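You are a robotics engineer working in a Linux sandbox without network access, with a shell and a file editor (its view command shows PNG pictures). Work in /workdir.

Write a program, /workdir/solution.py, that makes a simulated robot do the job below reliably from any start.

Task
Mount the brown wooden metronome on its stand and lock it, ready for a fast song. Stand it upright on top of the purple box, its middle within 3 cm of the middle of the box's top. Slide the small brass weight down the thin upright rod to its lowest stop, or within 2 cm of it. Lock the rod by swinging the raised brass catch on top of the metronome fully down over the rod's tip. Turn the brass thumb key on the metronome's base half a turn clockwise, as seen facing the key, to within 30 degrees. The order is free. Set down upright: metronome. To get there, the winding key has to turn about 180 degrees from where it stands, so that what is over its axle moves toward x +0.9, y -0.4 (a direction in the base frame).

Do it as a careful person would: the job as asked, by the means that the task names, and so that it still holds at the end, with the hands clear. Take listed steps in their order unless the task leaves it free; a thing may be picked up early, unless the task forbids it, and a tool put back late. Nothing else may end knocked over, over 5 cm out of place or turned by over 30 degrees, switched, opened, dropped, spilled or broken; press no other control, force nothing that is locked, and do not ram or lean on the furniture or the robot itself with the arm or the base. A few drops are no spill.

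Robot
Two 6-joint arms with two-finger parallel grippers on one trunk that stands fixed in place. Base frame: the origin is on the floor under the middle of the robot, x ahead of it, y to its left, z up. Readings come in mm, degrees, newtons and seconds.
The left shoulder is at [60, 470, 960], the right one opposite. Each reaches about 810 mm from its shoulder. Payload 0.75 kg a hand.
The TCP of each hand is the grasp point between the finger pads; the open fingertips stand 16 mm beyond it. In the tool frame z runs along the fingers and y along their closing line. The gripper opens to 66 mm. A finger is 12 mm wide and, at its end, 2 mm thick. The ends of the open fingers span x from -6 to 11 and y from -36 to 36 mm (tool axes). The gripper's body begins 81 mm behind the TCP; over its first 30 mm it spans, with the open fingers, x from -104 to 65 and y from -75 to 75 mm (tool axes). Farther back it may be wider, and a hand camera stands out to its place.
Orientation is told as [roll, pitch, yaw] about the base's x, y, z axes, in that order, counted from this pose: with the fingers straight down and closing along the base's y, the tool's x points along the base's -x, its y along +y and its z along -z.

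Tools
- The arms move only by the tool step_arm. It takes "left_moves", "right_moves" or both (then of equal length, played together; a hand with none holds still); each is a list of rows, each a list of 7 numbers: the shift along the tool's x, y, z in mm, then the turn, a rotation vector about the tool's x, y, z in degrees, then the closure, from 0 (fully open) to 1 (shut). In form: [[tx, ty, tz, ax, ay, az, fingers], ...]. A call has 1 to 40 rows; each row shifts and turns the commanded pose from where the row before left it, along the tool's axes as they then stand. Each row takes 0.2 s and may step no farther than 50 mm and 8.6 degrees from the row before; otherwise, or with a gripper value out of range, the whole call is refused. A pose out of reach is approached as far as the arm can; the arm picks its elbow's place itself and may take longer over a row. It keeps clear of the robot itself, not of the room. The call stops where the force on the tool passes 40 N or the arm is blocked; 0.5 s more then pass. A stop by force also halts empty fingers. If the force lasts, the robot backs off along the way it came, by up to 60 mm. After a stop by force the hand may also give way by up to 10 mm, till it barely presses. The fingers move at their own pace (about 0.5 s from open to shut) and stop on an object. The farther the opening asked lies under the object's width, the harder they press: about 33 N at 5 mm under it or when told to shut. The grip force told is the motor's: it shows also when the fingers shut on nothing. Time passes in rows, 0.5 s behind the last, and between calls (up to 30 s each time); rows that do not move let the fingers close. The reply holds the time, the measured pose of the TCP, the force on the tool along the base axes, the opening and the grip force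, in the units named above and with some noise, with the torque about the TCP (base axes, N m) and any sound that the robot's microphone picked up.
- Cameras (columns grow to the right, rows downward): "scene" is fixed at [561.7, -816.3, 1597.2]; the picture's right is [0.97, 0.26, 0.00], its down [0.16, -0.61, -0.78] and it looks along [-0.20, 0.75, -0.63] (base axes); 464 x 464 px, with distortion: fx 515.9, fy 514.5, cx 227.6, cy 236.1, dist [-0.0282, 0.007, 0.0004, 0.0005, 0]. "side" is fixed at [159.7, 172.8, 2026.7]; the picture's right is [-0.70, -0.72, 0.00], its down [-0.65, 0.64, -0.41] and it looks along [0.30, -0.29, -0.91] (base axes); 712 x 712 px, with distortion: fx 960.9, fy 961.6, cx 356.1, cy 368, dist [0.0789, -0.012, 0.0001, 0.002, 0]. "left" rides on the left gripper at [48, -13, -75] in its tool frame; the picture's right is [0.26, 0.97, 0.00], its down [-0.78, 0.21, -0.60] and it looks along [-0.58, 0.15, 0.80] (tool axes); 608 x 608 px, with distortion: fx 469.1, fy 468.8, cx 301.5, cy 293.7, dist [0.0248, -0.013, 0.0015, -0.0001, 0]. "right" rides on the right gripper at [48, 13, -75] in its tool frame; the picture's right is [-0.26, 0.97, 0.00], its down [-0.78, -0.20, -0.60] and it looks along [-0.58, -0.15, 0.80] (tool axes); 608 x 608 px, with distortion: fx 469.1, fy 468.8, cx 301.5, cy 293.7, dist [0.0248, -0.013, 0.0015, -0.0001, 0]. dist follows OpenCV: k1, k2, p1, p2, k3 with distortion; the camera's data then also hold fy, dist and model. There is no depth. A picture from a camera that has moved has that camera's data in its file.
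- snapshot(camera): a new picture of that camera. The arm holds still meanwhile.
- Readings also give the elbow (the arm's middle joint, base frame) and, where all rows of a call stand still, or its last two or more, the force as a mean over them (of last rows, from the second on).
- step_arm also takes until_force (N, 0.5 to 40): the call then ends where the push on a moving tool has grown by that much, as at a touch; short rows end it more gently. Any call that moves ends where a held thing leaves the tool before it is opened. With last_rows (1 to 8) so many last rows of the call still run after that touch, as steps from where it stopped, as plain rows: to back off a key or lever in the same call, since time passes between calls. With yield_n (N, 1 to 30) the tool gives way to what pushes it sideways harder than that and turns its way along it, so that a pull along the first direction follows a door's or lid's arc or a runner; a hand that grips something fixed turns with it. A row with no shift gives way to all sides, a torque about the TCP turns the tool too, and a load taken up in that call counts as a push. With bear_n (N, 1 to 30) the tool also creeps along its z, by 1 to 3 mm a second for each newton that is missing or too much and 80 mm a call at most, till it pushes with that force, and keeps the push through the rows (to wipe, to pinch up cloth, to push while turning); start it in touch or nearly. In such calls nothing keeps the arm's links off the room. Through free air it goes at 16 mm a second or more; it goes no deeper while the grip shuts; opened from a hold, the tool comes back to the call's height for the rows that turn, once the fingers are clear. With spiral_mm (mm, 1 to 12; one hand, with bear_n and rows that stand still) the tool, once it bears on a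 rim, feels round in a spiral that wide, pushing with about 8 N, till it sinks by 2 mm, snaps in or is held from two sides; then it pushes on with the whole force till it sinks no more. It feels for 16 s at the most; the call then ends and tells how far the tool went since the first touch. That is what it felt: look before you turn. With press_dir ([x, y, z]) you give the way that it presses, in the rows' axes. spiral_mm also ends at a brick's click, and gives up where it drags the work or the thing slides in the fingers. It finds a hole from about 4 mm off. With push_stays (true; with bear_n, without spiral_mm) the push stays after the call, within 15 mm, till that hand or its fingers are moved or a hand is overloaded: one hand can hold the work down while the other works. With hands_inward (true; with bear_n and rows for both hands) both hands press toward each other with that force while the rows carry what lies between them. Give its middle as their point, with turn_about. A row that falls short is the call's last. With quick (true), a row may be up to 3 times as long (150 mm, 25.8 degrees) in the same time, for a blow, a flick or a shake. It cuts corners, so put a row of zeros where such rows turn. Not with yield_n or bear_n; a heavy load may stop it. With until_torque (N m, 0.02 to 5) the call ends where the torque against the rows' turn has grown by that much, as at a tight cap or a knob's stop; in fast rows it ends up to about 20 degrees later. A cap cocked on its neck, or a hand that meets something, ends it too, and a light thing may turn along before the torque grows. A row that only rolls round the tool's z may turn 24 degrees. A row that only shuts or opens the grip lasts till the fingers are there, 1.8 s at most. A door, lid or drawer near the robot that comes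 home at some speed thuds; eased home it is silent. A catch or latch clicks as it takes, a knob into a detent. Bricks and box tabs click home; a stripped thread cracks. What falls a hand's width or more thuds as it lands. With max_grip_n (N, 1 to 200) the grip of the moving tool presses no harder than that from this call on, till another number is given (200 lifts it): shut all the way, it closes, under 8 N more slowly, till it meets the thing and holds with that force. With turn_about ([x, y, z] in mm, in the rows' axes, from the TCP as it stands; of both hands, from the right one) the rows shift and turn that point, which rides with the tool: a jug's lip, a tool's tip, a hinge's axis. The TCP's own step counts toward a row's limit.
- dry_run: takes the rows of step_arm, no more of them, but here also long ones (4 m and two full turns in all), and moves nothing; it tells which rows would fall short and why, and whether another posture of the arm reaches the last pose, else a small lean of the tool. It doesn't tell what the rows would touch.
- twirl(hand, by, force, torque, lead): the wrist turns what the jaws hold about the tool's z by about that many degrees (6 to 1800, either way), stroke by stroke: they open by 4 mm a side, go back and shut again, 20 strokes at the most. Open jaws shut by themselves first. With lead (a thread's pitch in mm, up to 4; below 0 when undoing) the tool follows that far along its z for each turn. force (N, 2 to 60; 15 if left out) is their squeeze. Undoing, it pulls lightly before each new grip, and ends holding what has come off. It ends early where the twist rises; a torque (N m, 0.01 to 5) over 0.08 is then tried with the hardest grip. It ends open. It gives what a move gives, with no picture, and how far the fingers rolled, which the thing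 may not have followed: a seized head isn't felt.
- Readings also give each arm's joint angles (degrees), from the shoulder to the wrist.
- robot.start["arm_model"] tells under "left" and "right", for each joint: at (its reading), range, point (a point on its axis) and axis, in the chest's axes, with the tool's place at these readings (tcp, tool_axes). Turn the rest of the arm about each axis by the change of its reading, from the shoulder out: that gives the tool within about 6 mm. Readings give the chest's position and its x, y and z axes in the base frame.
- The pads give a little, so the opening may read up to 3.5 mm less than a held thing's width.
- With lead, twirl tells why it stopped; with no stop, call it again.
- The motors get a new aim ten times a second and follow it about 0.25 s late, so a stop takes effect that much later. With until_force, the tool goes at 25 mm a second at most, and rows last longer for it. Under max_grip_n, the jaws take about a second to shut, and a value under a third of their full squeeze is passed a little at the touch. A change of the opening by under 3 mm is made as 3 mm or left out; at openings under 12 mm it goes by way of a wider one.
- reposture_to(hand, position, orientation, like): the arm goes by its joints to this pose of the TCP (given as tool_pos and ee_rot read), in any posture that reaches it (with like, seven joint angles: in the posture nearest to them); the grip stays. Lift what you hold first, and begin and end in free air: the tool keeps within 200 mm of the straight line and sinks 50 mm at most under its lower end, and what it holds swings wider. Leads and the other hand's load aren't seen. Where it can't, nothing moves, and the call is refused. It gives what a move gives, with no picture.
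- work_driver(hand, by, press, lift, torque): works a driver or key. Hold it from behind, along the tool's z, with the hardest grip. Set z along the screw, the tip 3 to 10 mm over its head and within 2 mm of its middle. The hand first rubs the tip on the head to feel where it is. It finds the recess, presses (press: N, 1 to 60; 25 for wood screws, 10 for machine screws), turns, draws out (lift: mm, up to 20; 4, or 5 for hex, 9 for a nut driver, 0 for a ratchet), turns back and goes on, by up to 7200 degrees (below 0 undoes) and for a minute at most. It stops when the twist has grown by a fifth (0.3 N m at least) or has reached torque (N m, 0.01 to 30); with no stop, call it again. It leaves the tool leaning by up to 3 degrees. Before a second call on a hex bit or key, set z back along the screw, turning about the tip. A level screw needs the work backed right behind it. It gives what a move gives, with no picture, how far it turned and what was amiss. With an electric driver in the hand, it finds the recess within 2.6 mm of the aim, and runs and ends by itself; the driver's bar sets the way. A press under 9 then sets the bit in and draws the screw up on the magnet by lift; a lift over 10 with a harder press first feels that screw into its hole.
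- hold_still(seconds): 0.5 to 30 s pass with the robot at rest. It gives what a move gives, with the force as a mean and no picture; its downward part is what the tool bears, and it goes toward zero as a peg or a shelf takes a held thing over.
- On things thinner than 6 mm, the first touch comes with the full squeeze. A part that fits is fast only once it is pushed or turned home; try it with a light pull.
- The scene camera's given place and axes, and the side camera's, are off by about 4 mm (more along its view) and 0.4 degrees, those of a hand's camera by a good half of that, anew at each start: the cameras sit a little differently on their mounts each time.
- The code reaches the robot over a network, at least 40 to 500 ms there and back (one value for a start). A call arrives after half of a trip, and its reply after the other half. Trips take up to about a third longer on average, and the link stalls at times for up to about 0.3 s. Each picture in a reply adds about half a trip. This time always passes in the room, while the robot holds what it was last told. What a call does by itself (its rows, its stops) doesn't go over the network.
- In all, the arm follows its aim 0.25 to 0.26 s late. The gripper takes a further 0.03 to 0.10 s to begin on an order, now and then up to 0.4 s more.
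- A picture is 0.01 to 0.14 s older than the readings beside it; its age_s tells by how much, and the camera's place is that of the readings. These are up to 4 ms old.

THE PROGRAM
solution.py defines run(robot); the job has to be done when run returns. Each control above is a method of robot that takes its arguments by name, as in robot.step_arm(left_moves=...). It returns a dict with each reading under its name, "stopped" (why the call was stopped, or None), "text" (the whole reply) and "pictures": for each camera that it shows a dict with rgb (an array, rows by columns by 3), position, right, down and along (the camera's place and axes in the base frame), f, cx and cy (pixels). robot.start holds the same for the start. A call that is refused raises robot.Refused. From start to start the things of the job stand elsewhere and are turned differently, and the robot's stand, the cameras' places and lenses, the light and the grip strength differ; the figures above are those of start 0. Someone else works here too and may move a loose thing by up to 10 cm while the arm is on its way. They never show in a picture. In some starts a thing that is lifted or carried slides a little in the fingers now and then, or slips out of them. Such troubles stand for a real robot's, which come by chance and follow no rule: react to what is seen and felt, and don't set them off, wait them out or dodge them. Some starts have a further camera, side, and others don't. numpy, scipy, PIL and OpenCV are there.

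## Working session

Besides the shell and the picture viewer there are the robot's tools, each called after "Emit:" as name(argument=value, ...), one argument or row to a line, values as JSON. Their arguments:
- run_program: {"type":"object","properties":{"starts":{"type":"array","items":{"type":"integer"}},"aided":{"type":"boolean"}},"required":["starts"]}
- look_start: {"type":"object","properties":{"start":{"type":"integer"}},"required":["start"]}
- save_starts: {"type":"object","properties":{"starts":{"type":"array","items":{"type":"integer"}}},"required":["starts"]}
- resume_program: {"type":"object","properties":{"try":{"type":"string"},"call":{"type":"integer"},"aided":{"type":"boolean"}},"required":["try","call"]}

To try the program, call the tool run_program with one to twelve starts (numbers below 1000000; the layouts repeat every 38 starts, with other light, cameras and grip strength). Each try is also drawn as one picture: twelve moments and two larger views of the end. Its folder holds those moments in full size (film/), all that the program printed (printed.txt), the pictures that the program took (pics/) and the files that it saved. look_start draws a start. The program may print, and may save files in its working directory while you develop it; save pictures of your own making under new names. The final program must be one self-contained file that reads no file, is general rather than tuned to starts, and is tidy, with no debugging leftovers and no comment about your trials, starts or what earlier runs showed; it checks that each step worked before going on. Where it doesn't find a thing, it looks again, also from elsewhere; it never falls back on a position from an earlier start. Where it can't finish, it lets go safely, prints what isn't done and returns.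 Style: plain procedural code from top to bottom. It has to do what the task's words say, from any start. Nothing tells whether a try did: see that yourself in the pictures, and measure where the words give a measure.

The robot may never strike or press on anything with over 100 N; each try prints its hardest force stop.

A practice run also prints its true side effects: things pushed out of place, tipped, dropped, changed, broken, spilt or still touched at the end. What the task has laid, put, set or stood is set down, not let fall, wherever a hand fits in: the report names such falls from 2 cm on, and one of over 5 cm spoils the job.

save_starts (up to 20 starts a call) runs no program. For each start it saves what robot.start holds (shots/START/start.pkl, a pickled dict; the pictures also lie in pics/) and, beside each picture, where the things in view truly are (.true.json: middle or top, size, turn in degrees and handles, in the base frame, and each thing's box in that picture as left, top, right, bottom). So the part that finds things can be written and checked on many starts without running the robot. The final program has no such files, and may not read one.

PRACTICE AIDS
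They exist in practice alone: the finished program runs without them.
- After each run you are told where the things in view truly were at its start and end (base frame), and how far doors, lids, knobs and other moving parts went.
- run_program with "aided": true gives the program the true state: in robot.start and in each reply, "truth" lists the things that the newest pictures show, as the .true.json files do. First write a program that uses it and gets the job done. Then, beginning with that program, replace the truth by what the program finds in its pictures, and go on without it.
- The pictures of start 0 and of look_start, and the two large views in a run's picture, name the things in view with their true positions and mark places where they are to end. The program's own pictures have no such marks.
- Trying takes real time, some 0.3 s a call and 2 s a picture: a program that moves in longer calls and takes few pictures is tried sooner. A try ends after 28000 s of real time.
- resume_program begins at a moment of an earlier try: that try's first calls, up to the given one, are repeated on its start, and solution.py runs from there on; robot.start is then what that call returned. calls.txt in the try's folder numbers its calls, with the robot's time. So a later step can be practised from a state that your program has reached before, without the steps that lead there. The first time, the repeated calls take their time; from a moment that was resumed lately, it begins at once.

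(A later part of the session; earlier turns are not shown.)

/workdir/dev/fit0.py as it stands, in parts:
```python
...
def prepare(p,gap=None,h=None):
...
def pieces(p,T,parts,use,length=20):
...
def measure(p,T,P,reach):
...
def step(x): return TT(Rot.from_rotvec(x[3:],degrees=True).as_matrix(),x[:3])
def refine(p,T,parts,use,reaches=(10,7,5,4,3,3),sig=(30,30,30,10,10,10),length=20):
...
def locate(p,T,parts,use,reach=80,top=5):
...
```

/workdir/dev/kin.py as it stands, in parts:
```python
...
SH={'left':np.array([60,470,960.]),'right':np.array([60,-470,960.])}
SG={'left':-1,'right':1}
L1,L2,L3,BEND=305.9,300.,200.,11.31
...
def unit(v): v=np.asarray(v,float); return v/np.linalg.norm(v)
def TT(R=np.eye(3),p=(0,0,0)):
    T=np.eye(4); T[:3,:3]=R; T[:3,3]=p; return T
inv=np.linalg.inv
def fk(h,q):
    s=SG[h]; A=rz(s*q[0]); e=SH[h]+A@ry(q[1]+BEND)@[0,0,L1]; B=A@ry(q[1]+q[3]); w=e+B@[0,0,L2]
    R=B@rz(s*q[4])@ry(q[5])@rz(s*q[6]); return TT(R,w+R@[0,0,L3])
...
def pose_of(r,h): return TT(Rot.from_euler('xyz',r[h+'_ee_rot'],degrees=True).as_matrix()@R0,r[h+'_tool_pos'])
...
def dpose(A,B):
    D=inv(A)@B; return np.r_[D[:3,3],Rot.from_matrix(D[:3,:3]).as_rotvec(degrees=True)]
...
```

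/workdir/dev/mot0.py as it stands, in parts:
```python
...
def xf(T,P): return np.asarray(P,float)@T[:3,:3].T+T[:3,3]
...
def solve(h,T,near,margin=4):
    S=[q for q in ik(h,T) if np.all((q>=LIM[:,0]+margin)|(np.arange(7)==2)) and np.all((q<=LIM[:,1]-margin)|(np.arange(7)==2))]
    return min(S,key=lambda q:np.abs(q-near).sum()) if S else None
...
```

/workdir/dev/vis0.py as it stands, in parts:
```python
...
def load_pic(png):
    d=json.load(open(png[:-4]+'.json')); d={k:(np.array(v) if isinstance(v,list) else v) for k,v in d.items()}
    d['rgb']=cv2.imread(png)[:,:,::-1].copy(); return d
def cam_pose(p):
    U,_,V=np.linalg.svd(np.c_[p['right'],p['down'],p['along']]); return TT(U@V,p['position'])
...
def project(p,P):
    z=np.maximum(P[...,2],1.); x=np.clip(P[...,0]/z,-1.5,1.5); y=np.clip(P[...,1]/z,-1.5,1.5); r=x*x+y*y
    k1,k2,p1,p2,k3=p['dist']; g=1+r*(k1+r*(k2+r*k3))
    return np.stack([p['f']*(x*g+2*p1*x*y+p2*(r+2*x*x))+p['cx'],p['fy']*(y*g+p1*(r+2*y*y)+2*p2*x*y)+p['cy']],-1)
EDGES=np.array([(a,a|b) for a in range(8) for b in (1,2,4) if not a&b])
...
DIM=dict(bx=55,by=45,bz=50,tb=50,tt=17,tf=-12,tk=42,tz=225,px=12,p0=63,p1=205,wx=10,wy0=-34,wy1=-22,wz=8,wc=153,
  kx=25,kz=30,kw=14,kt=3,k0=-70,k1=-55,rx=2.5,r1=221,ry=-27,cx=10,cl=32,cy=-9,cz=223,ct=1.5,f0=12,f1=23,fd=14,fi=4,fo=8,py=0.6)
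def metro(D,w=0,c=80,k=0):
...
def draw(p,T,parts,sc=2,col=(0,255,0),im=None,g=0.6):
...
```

View /workdir/pics/t.png

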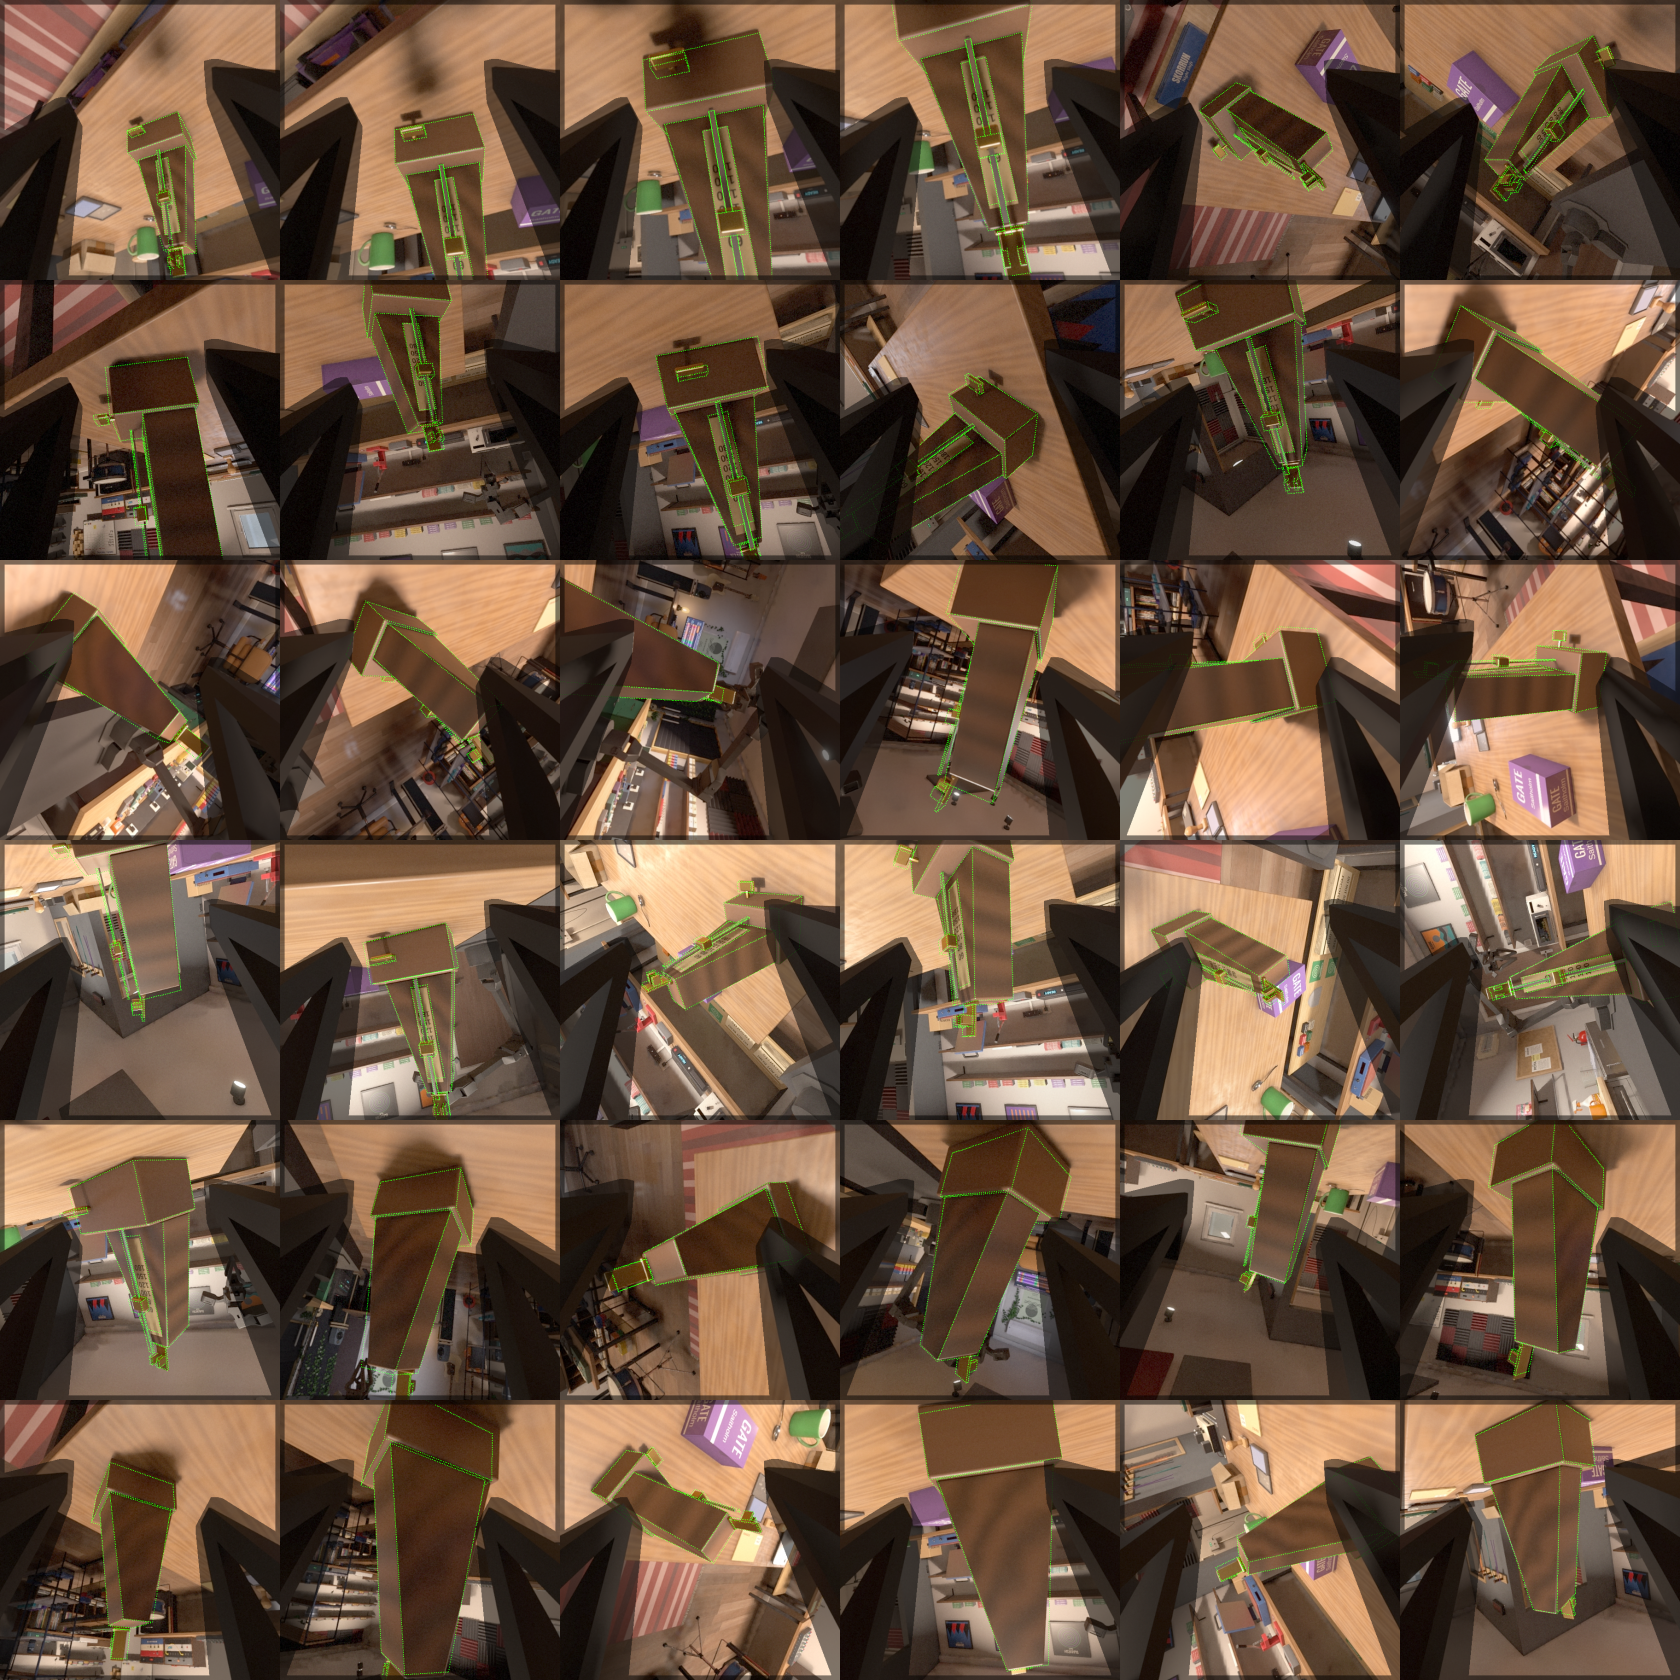

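```bash
cd /workdir/dev && cat > t3.py <<'E'
from fit0 import *
D=dict(DIM,bz=55,tz=220,p0=70,p1=200,k0=-73,k1=-57,tb=50,wc=153,cl=42,f0=13,f1=23,fd=14,tt=18,cy=-9.5)
L=pickle.load(open('init1.pkl','rb'))
pics=[prepare(load_pic(f),66,h) for f,h,M,T,q in L]; Ts=[l[3] for l in L]
for p in pics: del p['rgb']
def adjust(keys,use,reach,length,free_pose=True):
    parts=metro(D); V=np.array(list(parts.values())); dV=[(np.array(list(metro(dict(D,**{k:D[k]+.1})).values()))-V) for k in keys]
    H=np.eye(len(keys))*.05; g=np.zeros(len(keys)); 
    for p,T in zip(pics,Ts):
        P,ids,t=pieces(p,T,parts,use,length)
        if len(P)<3: continue
        c,n,e,w,Ln=measure(p,T,P,reach); mid=P.mean(1); u0=project(p,xf(T,mid)); tm=t.mean(1)[:,None]
        J=np.stack([((project(p,xf(T@step(d*.1),mid))-u0)*n).sum(1)/.1 for d in np.eye(6)],1)
        K=np.stack([((project(p,xf(T,mid+d[ids[:,0],EDGES[ids[:,1],0]]*(1-tm)+d[ids[:,0],EDGES[ids[:,1],1]]*tm))-u0)*n).sum(1)/.1 for d in dV],1)
        W=w*Ln/length/(1+(e/(.4*reach))**2)**2
        A=J.T@(W[:,None]*J)+np.eye(6)*(1e-3 if free_pose else 1e6); B=J.T@(W[:,None]*K)
        H+=K.T@(W[:,None]*K)-B.T@np.linalg.solve(A,B); g+=K.T@(W*e)-B.T@np.linalg.solve(A,J.T@(W*e))
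    for k,d in zip(keys,np.linalg.solve(H,g)): D[k]+=d
use=['base','tower','plate']
for it,reach in enumerate((10,10,8,8,6,6,5,4,4,3,3,3)):
    adjust(['by','bz','tb','tt','tf','tk','tz','px','p0','p1'],use,reach,20)
    if it==6: R=[locate(p,inv(cam_pose(p))@l[2],metro(D),use) for p,l in zip(pics,L)]
    else: R=[refine(p,T,metro(D),use,(reach,reach)) for p,T in zip(pics,Ts)]
    Ts=[r[0] for r in R]
print(np.mean([r[1] for r in R]),{k:round(float(D[k]),1) for k in ['by','bz','tb','tt','tf','tk','tz','px','p0','p1']})
for reach in (6,6,5,5,4,4,3,3,3):
    adjust(['wx','wy0','wy1','wz','wc','kx','kz','kw','kt','k0','k1','rx','ry','r1','cx','cl','ct','cz','cy','f0','f1','fd','fi','fo'],['rod','weight','key','catch','p1','p2'],reach,10,False)
print({k:round(float(v),1) for k,v in D.items()})
pickle.dump((D,[(l[0],l[1],l[2],T) for l,T in zip(L,Ts)]),open('init2.pkl','wb'))
for l,p,T,r in zip(L,pics,Ts,R):
    h=l[1]; s=SG[h]; C=TT(np.array([[-.256*s,-.776,-.577],[.967,-.205*s,-.153*s],[0,-.597,.802]]),[47.5,13*s,-74.6])
    A=cam_pose(p)@inv(C); B=l[2]@inv(T)@inv(C)
    print(l[0][12:19],l[0][-13:-4],round(r[1],2),'base dp',(B[:3,3]-A[:3,3]).round(0),'tool rot',dpose(A,B)[3:].round(1))
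E
time python3 t3.py
```

```text
0.7986662189375573 {'by': 44.6, 'bz': 60.4, 'tb': 49.7, 'tt': 14.7, 'tf': -14.5, 'tk': 40.1, 'tz': 222.4, 'px': 11.5, 'p0': 75.1, 'p1': 208.7}
{'bx': 55.0, 'by': 44.6, 'bz': 60.4, 'tb': 49.7, 'tt': 14.7, 'tf': -14.5, 'tk': 40.1, 'tz': 222.4, 'px': 11.5, 'p0': 75.1, 'p1': 208.7, 'wx': 8.9, 'wy0': -33.8, 'wy1': -22.9, 'wz': 7.9, 'wc': 153.5, 'kx': 25.7, 'kz': 30.3, 'kw': 13.1, 'kt': 2.4, 'k0': -72.4, 'k1': -57.2, 'rx': 2.2, 'r1': 219.8, 'ry': -26.9, 'cx': 8.4, 'cl': 41.4, 'cy': -9.1, 'cz': 223.1, 'ct': 0.8, 'f0': 13.4, 'f1': 24.6, 'fd': 15.0, 'fi': 3.7, 'fo': 7.4, 'py': 0.6}
start0/ 003_right 0.77 base dp [ 2. -3. 12.] tool rot [ 0.   5.3 -1.8]
start0/ 006_right 0.83 base dp [0. 0. 9.] tool rot [-1.2  6.2 -2.3]
start0/ 008_right 0.85 base dp [-4. -0. -3.] tool rot [-1.6  2.9 -2.6]
start0/ 010_right 0.81 base dp [-4. -1. -4.] tool rot [-2.1  2.7 -2.6]
start4/ 002_right 0.86 base dp [-8. -5. 15.] tool rot [0.5 3.8 2.5]
start4/ 005_right 0.84 base dp [ 0. -5. 15.] tool rot [ 1.8 -2.3  2.5]
start4/ 008_right 0.77 base dp [-10.  -3.   5.] tool rot [0.  4.5 1.6]
start4/ 011_right 0.86 base dp [ 4. -6. 19.] tool rot [ 0.4 -2.8  1.3]
start4/ 013_right 0.86 base dp [  3. -12.  11.] tool rot [ 2.4 -2.8  3.9]
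start4/ 016_right 0.72 base dp [ -7. -18.   9.] tool rot [-4.4  3.  -0.3]
start4/ 020_right 0.8 base dp [  2. -15.   9.] tool rot [ 1.4 -0.3  4.4]
start4/ /025_left 0.81 base dp [-18.  -1.   3.] tool rot [ 1.5 -3.3 -3.1]
start4/ /027_left 0.81 base dp [-0.  3. 21.] tool rot [-3.   1.8 -1.2]
start4/ /030_left 0.78 base dp [-18.  -1.   6.] tool rot [-0.8 -3.9 -3.4]
start4/ /032_left 0.89 base dp [-8. 15. 14.] tool rot [-4.2  0.  -2.9]
start4/ /035_left 0.8 base dp [-16.   2.  11.] tool rot [ 2.3 -2.9 -3.4]
start4/ /037_left 0.83 base dp [ 1.  7. 17.] tool rot [ 1.9 -3.4 -3.7]
start4/ /040_left 0.79 base dp [-11.  13.   4.] tool rot [-2.2 -2.5 -3.6]
start13 003_right 0.76 base dp [ 2. -6.  7.] tool rot [ 1.6 -0.5 -1.9]
start13 006_right 0.8 base dp [12. -2. -5.] tool rot [-0.2 -1.6 -3.2]
start13 008_right 0.85 base dp [-10.   8.   7.] tool rot [ 0.6 -0.7 -1.6]
start13 011_right 0.77 base dp [-3.  7.  9.] tool rot [ 1.2 -1.1 -0.7]
start13 013_right 0.81 base dp [-1.  7.  9.] tool rot [-0.9 -1.6 -1.3]
start13 016_right 0.86 base dp [  8.  -0. -10.] tool rot [ 1.1  0.2 -0.5]
start13 019_right 0.8 base dp [-4. -5. -1.] tool rot [ 2.5  1.3 -0.8]
start13 /023_left 0.83 base dp [-2.  3. -1.] tool rot [ 0.2  4.2 -0.5]
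start13 /026_left 0.74 base dp [-1. -2. -6.] tool rot [-3.5  0.9 -0.9]
start13 /028_left 0.73 base dp [-3.  2. -8.] tool rot [ 0.8  3.2 -1.3]
start13 /031_left 0.85 base dp [-3. -8.  7.] tool rot [ 0.9 -2.5  0.1]
start13 /033_left 0.83 base dp [-1. -1.  8.] tool rot [-0.2 -0.6  1.8]
start13 /036_left 0.83 base dp [-2.  7. -3.] tool rot [-2.7 -0.3  1.2]
start13 /038_left 0.83 base dp [-3.  2. -2.] tool rot [-1.4  0.1  2.4]
start20 003_right 0.84 base dp [ 8. -6. -2.] tool rot [ 3.  -2.6 -1.5]
start20 006_right 0.89 base dp [17. -4. -4.] tool rot [ 2.7  0.4 -2. ]
start20 008_right 0.87 base dp [17. -9. 11.] tool rot [ 0.2  1.5 -3.5]
start20 011_right 0.7 base dp [11. -0.  2.] tool rot [ 3.9 -2.9 -2.2]
start20 014_right 0.68 base dp [21. -1.  5.] tool rot [ 1.2  3.  -0.6]
start20 016_right 0.72 base dp [-1. -6. -0.] tool rot [8.  3.2 2.7]
start20 019_right 0.75 base dp [ 3. -8. -2.] tool rot [-4.3 -0.1 -1.6]
start20 /023_left 0.82 base dp [-8.  3.  1.] tool rot [0.9 0.6 1. ]
start20 /025_left 0.66 base dp [1. 9. 8.] tool rot [ 0.6 -1.8  1.8]
start20 /027_left 0.74 base dp [-6.  4.  6.] tool rot [ 0.8 -0.1  0.2]
start20 /030_left 0.8 base dp [-8.  0. -2.] tool rot [-2.1  1.8 -0. ]
start20 /033_left 0.79 base dp [12.  5. 17.] tool rot [1.9 2.  2. ]
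start20 /035_left 0.81 base dp [-3.  3.  5.] tool rot [0.2 2.6 1. ]
start20 /038_left 0.82 base dp [ 2.  8. -0.] tool rot [-1.3  1.9  0.9]
start26 002_right 0.76 base dp [-2. -0. 11.] tool rot [-0.5  2.6 -0.1]
start26 005_right 0.75 base dp [ 3. -3.  7.] tool rot [-0.   2.4 -0.8]
start26 008_right 0.79 base dp [ 1. -2.  6.] tool rot [-0.2  0.2  0.1]
start26 010_right 0.71 base dp [ 3.  1. 10.] tool rot [-0.5  2.5 -0.3]
start26 013_right 0.87 base dp [-2.  9. 12.] tool rot [-1.4  3.5  0.3]
start26 016_right 0.82 base dp [0. 6. 2.] tool rot [-1.4  0.   0.5]
start26 019_right 0.82 base dp [-1.  2.  6.] tool rot [-0.1  0.6 -0.2]
start26 /023_left 0.76 base dp [2. 4. 8.] tool rot [0.1 1.9 8. ]
start26 /025_left 0.79 base dp [ 0. -5. -5.] tool rot [-2.6  1.1  4.6]
start26 /028_left 0.74 base dp [ 3. -3. 20.] tool rot [ 0.3 -1.5  8.1]
start26 /031_left 0.84 base dp [-6.  2. -3.] tool rot [-1.   1.1  7.3]
start26 /033_left 0.78 base dp [-1.  2. -2.] tool rot [0.1 1.6 7. ]
start26 /036_left 0.82 base dp [-3. -3.  2.] tool rot [ 0.2 -1.   6.8]
start26 /039_left 0.82 base dp [ 3. -1.  5.] tool rot [-0.6  1.1  6.4]
real	0m21.910s
user	0m21.197s
sys	0m0.751s
```

```bash
cd /workdir/dev && cat > t4.py <<'E'
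from fit0 import *
D,L=pickle.load(open('init2.pkl','rb'))
ims=[]
def crop(i,c,mm):
    f,h,M,T=L[i]; p=load_pic(f); sc=4; im=draw(p,T,metro(D),sc=sc,g=.5); X=xf(T,np.array(c,float)); u=(project(p,X)*sc).astype(int); r=int(mm*p['f']/X[2]*sc)
    im=cv2.copyMakeBorder(im,900,900,900,900,0); im=im[u[1]+900-r:u[1]+900+r,u[0]+900-r:u[0]+900+r]
    g=(im==(0,255,0)).all(2); im[cv2.dilate(g.astype(np.uint8),np.ones((2,2)))>0]=(0,255,0)
    ims.append(cv2.resize(im[::-1,::-1],(420,420),interpolation=cv2.INTER_AREA))
for i in (3,18,21,34,29,45,20,22): crop(i,(0,-15,235),38)
for i in (2,39,40,23): crop(i,(25,-60,30),32)
cv2.imwrite('../pics/t.png',np.vstack([np.hstack(ims[i:i+4]) for i in range(0,len(ims),4)]))
E
python3 t4.py
```

```text
(no output)
```

View /workdir/pics/t.png

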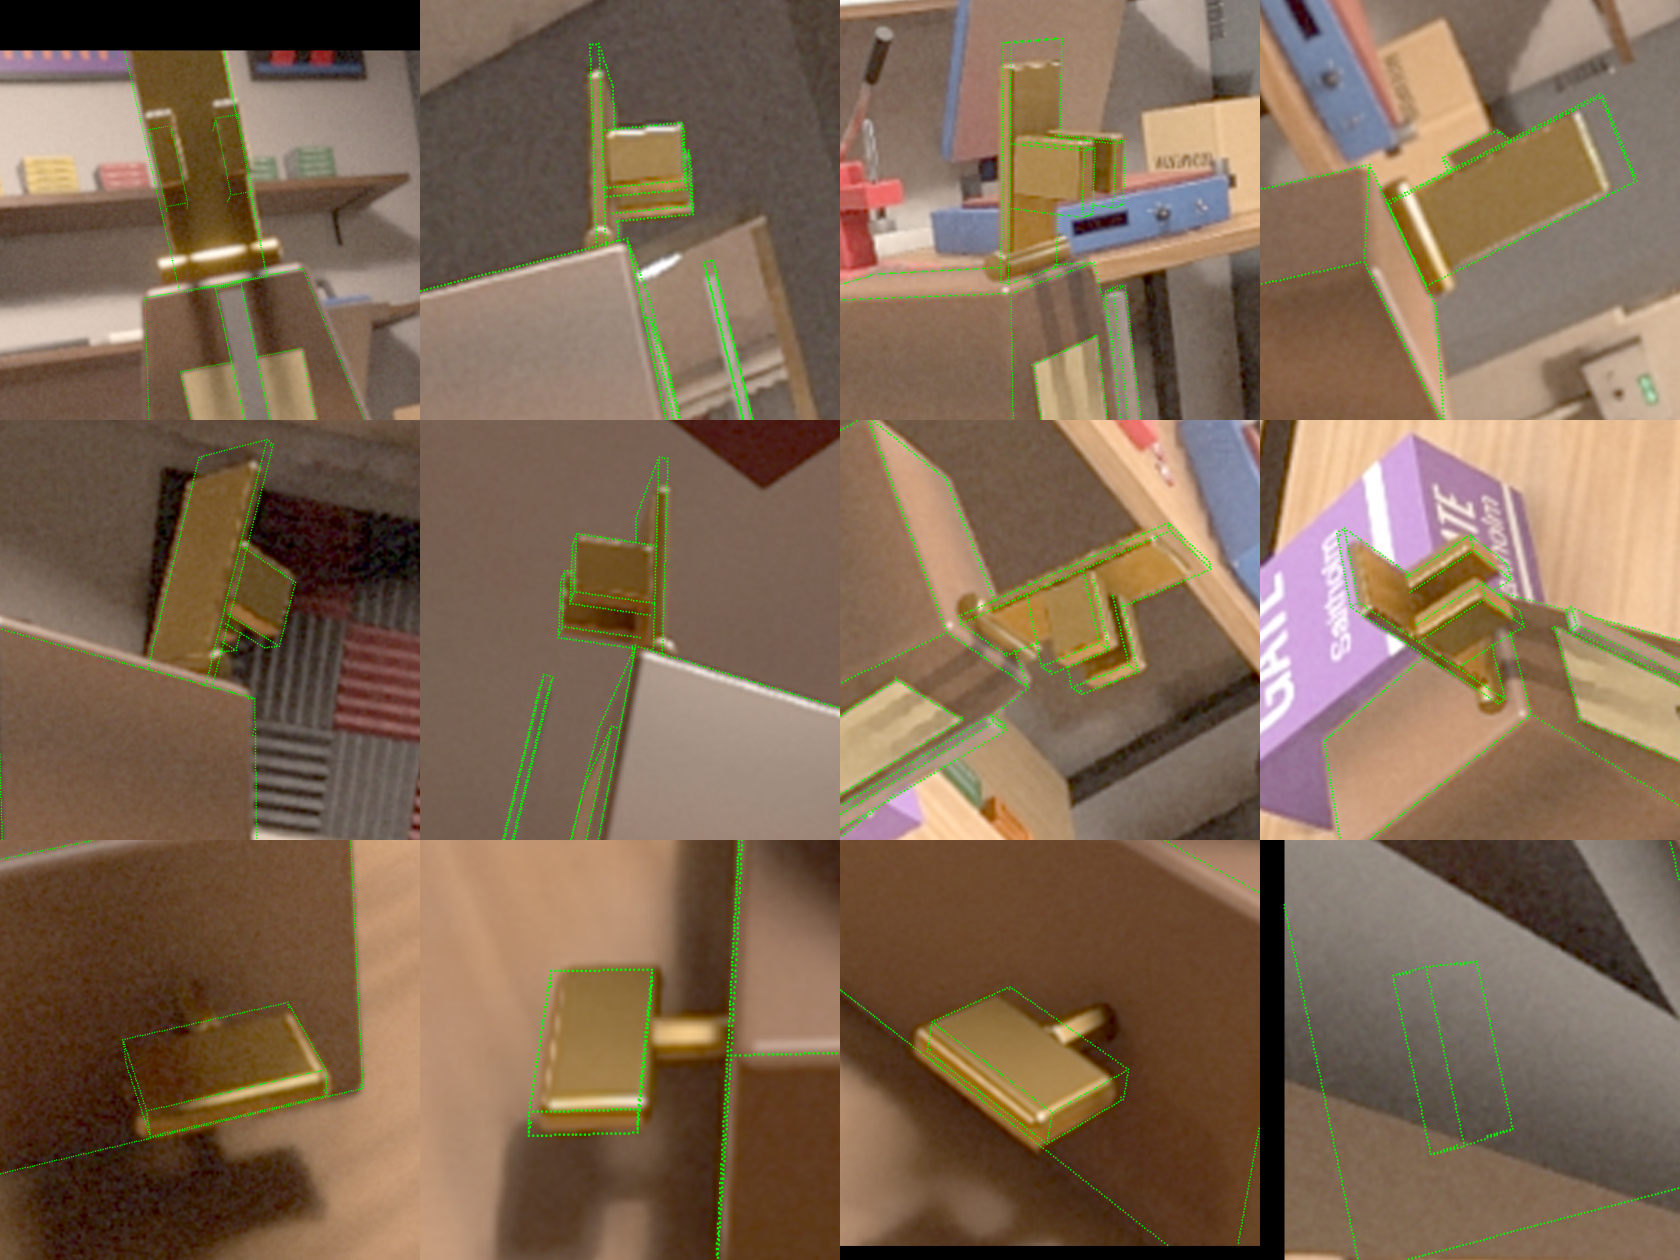

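```bash
cd /workdir/dev && cat > t5.py <<'E'
from fit0 import *
out=[]
for h in ('right','left'):
    A=np.array([cv2.imread(f'../shots/{s}/pics/000_{h}.png') for s in range(38)])
    m=np.median(A,0); out.append((255*(m/255.)**.45).astype(np.uint8))
for f in ['../runs/004_start4/pics/013_right.png','../runs/004_start26/pics/037_left.png']:
    out.append((255*(cv2.imread(f)/255.)**.45).astype(np.uint8))
cv2.imwrite('../pics/t.png',cv2.resize(np.vstack([np.hstack(out[:2]),np.hstack(out[2:])]),None,fx=1.25,fy=1.25))
E
python3 t5.py
```

```text
[ WARN:0@2.059] global loadsave.cpp:275 findDecoder imread_('../runs/004_start26/pics/037_left.png'): can't open/read file: check file path/integrity
Traceback (most recent call last):
  File "/workdir/dev/t5.py", line 7, in <module>
    out.append((255*(cv2.imread(f)/255.)**.45).astype(np.uint8))
                     ~~~~~~~~~~~~~^~~~~
TypeError: unsupported operand type(s) for /: 'NoneType' and 'float'
```

View /workdir/pics/t.png

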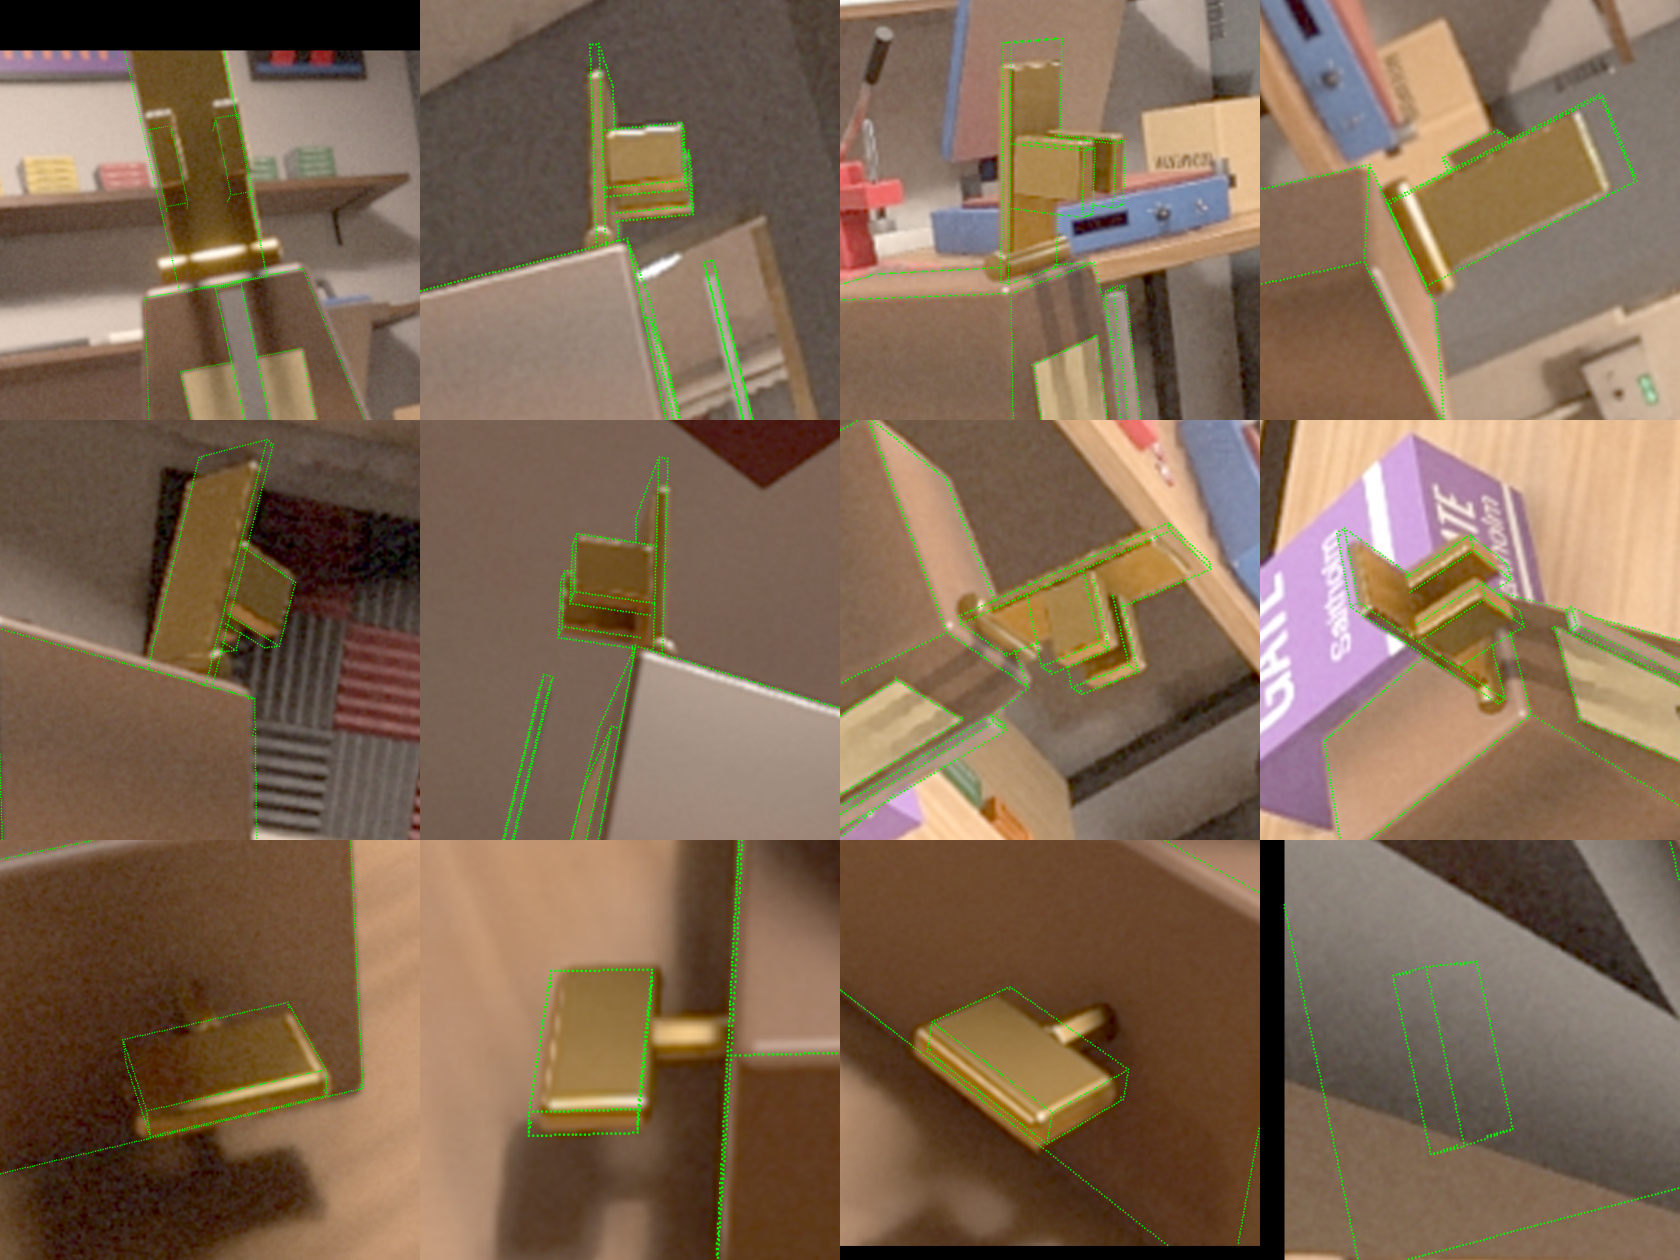

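```bash
cd /workdir/dev && cat > t5.py <<'E'
from fit0 import *
# finger outline: mean-edge image over all starts shows how much the fingers shift
out=[]
for h in ('right','left'):
    A=np.array([cv2.imread(f'../shots/{s}/pics/000_{h}.png',0) for s in range(38)]).astype(np.float32)
    G=np.log(A+12); m=np.median(G,0); m=(m-m.min())/(m.max()-m.min())
    out.append((255*m).astype(np.uint8))
    for s in range(10):
        p=pickle.load(open(f'../shots/{s}/start.pkl','rb')); C=inv(pose_of(p,h))@cam_pose(p['pictures'][h]); q=p['pictures'][h]
        if s<3: print(h,s,C[:3,3].round(1),q['cx'],q['cy'],q['dist'],project(q,xf(inv(C),np.array([(x,y,16.) for y in(-33,33) for x in(-6,11)]))).round(0).tolist())
cv2.imwrite('../pics/t.png',np.hstack(out))
E
python3 t5.py
```

```text
right 0 [ 47.3  12.9 -74. ] 301.5 293.7 [ 0.0248 -0.013   0.0015 -0.0001  0.    ] [[171.0, 281.0], [138.0, 218.0], [458.0, 216.0], [452.0, 138.0]]
right 1 [ 47.6  11.6 -73.9] 301.5 293.7 [ 0.0248 -0.013   0.0015 -0.0001  0.    ] [[175.0, 282.0], [142.0, 219.0], [463.0, 217.0], [458.0, 139.0]]
right 2 [ 47.   12.9 -74. ] 301.5 293.7 [ 0.0248 -0.013   0.0015 -0.0001  0.    ] [[170.0, 280.0], [137.0, 217.0], [458.0, 215.0], [452.0, 137.0]]
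left 0 [ 48.2 -12.1 -75.2] 301.5 293.7 [ 0.0248 -0.013   0.0015 -0.0001  0.    ] [[144.0, 216.0], [149.0, 140.0], [428.0, 280.0], [460.0, 218.0]]
left 1 [ 47.4 -13.2 -75. ] 301.5 293.7 [ 0.0248 -0.013   0.0015 -0.0001  0.    ] [[148.0, 215.0], [153.0, 138.0], [432.0, 279.0], [465.0, 217.0]]
left 2 [ 47.4 -12.1 -75.2] 301.5 293.7 [ 0.0248 -0.013   0.0015 -0.0001  0.    ] [[144.0, 214.0], [149.0, 137.0], [429.0, 279.0], [462.0, 216.0]]
```

View /workdir/pics/t.png

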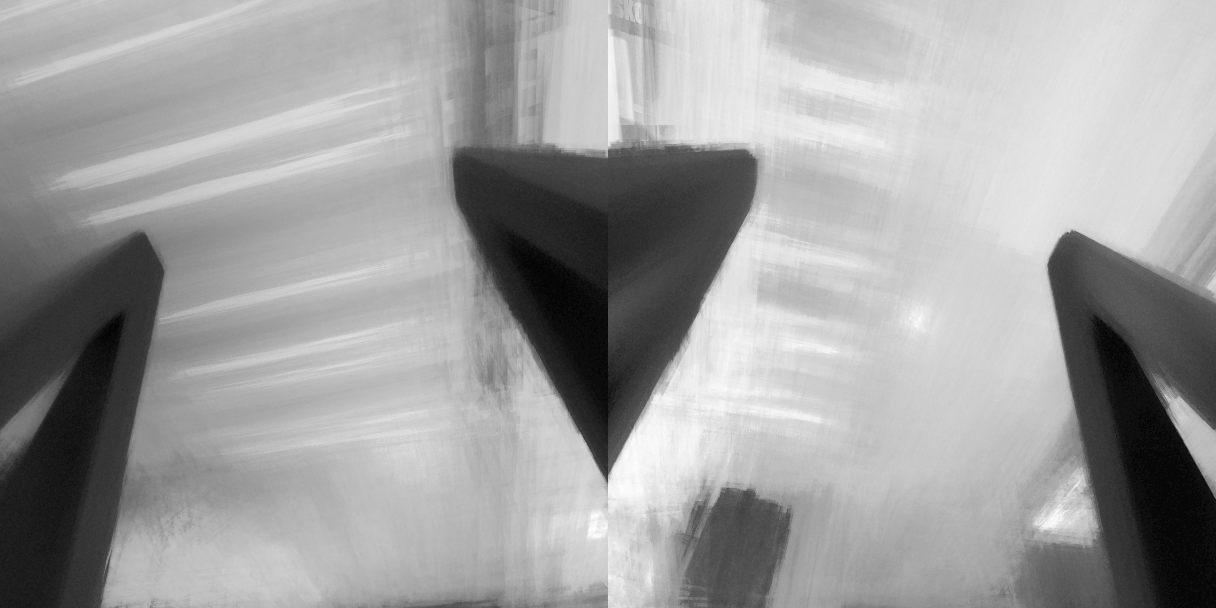

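```bash
cd /workdir/dev && cat > t6.py <<'E'
from fit0 import *
F=dict(xa=-3.5,xb=8.5,t0=2,xc=-24,xd=28,t1=16,yi=0,z=16,y1=0)
def fing(F,gap=66):
    out={}
    for s in(-1,1):
        V=np.array([((F['xa'],F['xb'])[i] if k else (F['xc'],F['xd'])[i], s*(gap/2+((F['yi'],F['t0']) if k else (F['y1'],F['t1']))[j if s>0 else 1-j]), F['z'] if k else -40) for k in(0,1) for j in(0,1) for i in(0,1)])
        out[s]=V
    return out
pics=[];Ts=[];T0=[]
for s in range(38):
  for h in SG:
    p=prepare(load_pic(f'../shots/{s}/pics/000_{h}.png')); sg=SG[h]
    if s: del p['rgb']
    d=pickle.load(open(f'../shots/{s}/start.pkl','rb')); C=inv(pose_of(d,h))@cam_pose(p)
    pics.append(p); T0.append(C)
Cm={h:None for h in SG}
for i,h in enumerate(SG):
    A=np.array(T0[i::2]); U,_,V=np.linalg.svd(A[:,:3,:3].mean(0)); Cm[h]=TT(U@V,A[:,:3,3].mean(0)); print(h,Cm[h].round(4).tolist(),A[:,:3,3].std(0).round(2))
T0=[inv(Cm[h]) for s in range(38) for h in SG]; Ts=list(T0)
sig=np.array([1.5,1.5,1.5,.2,.2,.2])
keys=['xa','xb','t0','xc','xd','t1','z','yi','y1']
for reach in (25,25,18,18,12,12,8,8,5,5,4,3,3):
    parts=fing(F); V=np.array(list(parts.values())); dV=[np.array(list(fing(dict(F,**{k:F[k]+.1})).values()))-V for k in keys]
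    H=np.eye(len(keys))*3; g=np.zeros(len(keys)); S=[]; Q=[]
    for p,T,Tz in zip(pics,Ts,T0):
        P,ids,t=pieces(p,T,parts,list(parts),20)
        c,n,e,w,Ln=measure(p,T,P,reach); mid=P.mean(1); u0=project(p,xf(T,mid)); tm=t.mean(1)[:,None]
        J=np.stack([((project(p,xf(T@step(d*.1),mid))-u0)*n).sum(1)/.1 for d in np.eye(6)],1)
        K=np.stack([((project(p,xf(T,mid+d[ids[:,0],EDGES[ids[:,1],0]]*(1-tm)+d[ids[:,0],EDGES[ids[:,1],1]]*tm))-u0)*n).sum(1)/.1 for d in dV],1)
        W=w**3*Ln/20/(1+(e/(.5*reach))**2)**2; x0=dpose(Tz,T)
        A=J.T@(W[:,None]*J)+np.diag(sig**-2); B=J.T@(W[:,None]*K); b=J.T@(W*e)-x0/sig**2
        H+=K.T@(W[:,None]*K)-B.T@np.linalg.solve(A,B); g+=K.T@(W*e)-B.T@np.linalg.solve(A,b); S.append((A,B,b)); Q.append((w*Ln*np.exp(-e*e/3)).sum()/Ln.sum())
    d=np.linalg.solve(H,g)
    for k,x in zip(keys,d): F[k]+=x
    Ts=[T@step(np.linalg.solve(A,b-B@d)) for T,(A,B,b) in zip(Ts,S)]
print({k:round(float(v),2) for k,v in F.items()},np.round(Q,2))
X=np.array([dpose(a,b) for a,b in zip(T0,Ts)]); print(X[0::2].mean(0).round(2),X[1::2].mean(0).round(2),X.std(0).round(2),abs(X).max(0).round(1))
cv2.imwrite('../pics/t.png',np.hstack([draw(pics[i],Ts[i],fing(F),sc=1.2,g=.4) for i in(0,1)]))
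E
python3 t6.py
cat > t7.py <<'E'
from kin import *
import glob
for f in sorted(glob.glob('../runs/004*/log.pkl')):
  L=pickle.load(open(f,'rb'))
  for h in SG:
    rows=[];prev=None
    for l in L:
        if l['h']!=h: continue
        q=l['qc']; lag=q-l['qm']
        T=fk(h,q); u=unit(np.r_[(T[:3,3]-200*T[:3,2]-SH[h])[:2],0]); xe=L1*np.sin(np.radians(q[1]+BEND)); xw=xe+L2*np.sin(np.radians(q[1]+q[3])); xt=(T[:3,3]-SH[h])@u
        if prev is not None: rows.append(f"({int(xe)},{int(xw)},{int(xt)}|{(q-prev)[1]:+.0f}:{lag[1]:.1f},{(q-prev)[3]:+.0f}:{lag[3]:.1f})")
        prev=q
    print(f[12:19],h,' '.join(rows))
E
python3 t7.py
```

```text
left [[0.256, -0.7757, -0.5769, 47.5853], [0.9667, 0.2054, 0.1527, -12.5845], [0.0, -0.5967, 0.8024, -75.0744], [0.0, 0.0, 0.0, 1.0]] [0.26 0.33 0.17]
right [[-0.256, -0.7757, -0.5769, 47.5348], [0.9667, -0.2054, -0.1528, 12.5976], [0.0, -0.5968, 0.8024, -74.0429], [0.0, 0.0, 0.0, 1.0]] [0.43 0.48 0.21]
{'xa': -2.32, 'xb': 5.97, 't0': -1.33, 'xc': -21.81, 'xd': 27.87, 't1': 12.06, 'yi': 2.08, 'z': 21.97, 'y1': 0.08} [0.28 0.27 0.2  0.23 0.28 0.32 0.26 0.21 0.21 0.31 0.21 0.27 0.23 0.21
 0.27 0.23 0.18 0.32 0.25 0.22 0.26 0.27 0.32 0.24 0.27 0.27 0.26 0.26
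 0.2  0.29 0.24 0.27 0.27 0.24 0.24 0.21 0.28 0.23 0.26 0.29 0.24 0.28
 0.24 0.25 0.23 0.31 0.2  0.3  0.25 0.27 0.26 0.26 0.26 0.26 0.22 0.31
 0.24 0.23 0.27 0.21 0.29 0.27 0.23 0.26 0.19 0.33 0.17 0.26 0.23 0.21
 0.21 0.34 0.23 0.23 0.27 0.23]
[-0.13  0.37 -0.06 -0.11  0.03  0.16] [ 0.14 -0.54 -0.39  0.08 -0.03 -0.11] [1.16 0.68 0.79 0.18 0.1  0.2 ] [2.7 1.6 1.9 0.4 0.3 0.4]
start13 left (151,447,465|+4:-0.1,-19:-0.4) (231,528,499|+20:0.1,-2:-0.6) (211,503,492|-5:-0.4,+11:-0.8) (85,381,464|-27:-2.6,+24:0.4) (-2,296,384|-17:-1.5,+3:-1.0) (65,353,481|+13:-0.1,+7:0.2) (-43,240,240|-21:-1.0,-14:-0.7)
start13 right (203,477,453|+34:-0.1,-51:-0.4) (-47,252,380|-51:-1.9,+24:0.6) (26,326,437|+14:0.0,-10:-0.7) (145,418,419|+23:-0.0,-48:-0.6) (190,461,517|+10:-0.2,+40:0.4) (104,302,406|-19:-1.8,+42:0.3) (-43,240,240|-28:-1.0,-39:-1.0)
start20 left (105,390,460|+11:-0.2,+14:0.5) (55,352,467|-10:-1.6,+0:-0.0) (24,318,417|-6:-1.7,+9:0.1) (24,321,362|-0:-1.2,-4:-1.1) (76,325,431|+10:0.1,+16:0.3) (82,300,478|+1:-0.1,+8:0.2) (-43,240,240|-24:-1.2,-38:-0.7)
start20 right (115,386,499|-3:-0.3,+47:-0.4) (34,325,407|-16:-0.3,+4:-0.3) (46,284,441|+2:-0.2,+21:0.6) (227,509,589|+39:-1.2,-96:1.3) (115,385,464|-26:-2.3,+71:0.5) (188,471,563|+16:-0.7,-61:-0.0) (-43,240,240|-46:-1.2,+47:0.2)
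start26 left (233,528,518|+32:-0.8,-59:0.1) (90,368,441|-32:-2.2,+65:0.3) (115,405,546|+5:-0.3,-13:-0.7) (116,404,513|+0:-0.4,+1:0.2) (108,407,577|-2:-1.9,-10:-0.3) (193,467,568|+19:-0.5,-47:-0.7) (-43,240,240|-47:-1.5,+52:0.6)
start26 right (-41,252,357|+3:-0.0,-9:-0.7) (252,549,521|+64:-0.4,-66:-1.0) (-12,281,401|-58:-0.1,+61:-0.6) (127,427,438|+27:0.2,-42:-0.9) (103,329,384|-5:-0.5,+49:-0.3) (64,354,381|-8:-0.1,-19:-0.7) (-43,240,240|-20:-1.1,-13:-0.5)
start4/ left (223,513,614|+16:0.1,-35:-1.0) (114,411,483|-25:-2.2,+32:-0.0) (149,412,581|+7:-0.1,+29:0.3) (100,374,529|-10:-0.2,+5:-0.7) (105,384,529|+1:-0.0,-3:-0.5) (105,403,560|-0:-0.1,-15:-0.9) (-43,240,240|-28:-1.2,+3:0.0)
start4/ right (-18,279,382|-7:0.0,+16:-0.8) (173,468,452|+38:-0.0,-20:-1.3) (12,311,328|-32:0.2,+18:-0.8) (-4,246,307|-3:-1.5,+39:0.4) (40,308,277|+9:0.1,-15:-1.2) (-90,134,318|-25:0.6,+40:0.0) (-43,240,240|+9:0.4,-69:-1.0)
```

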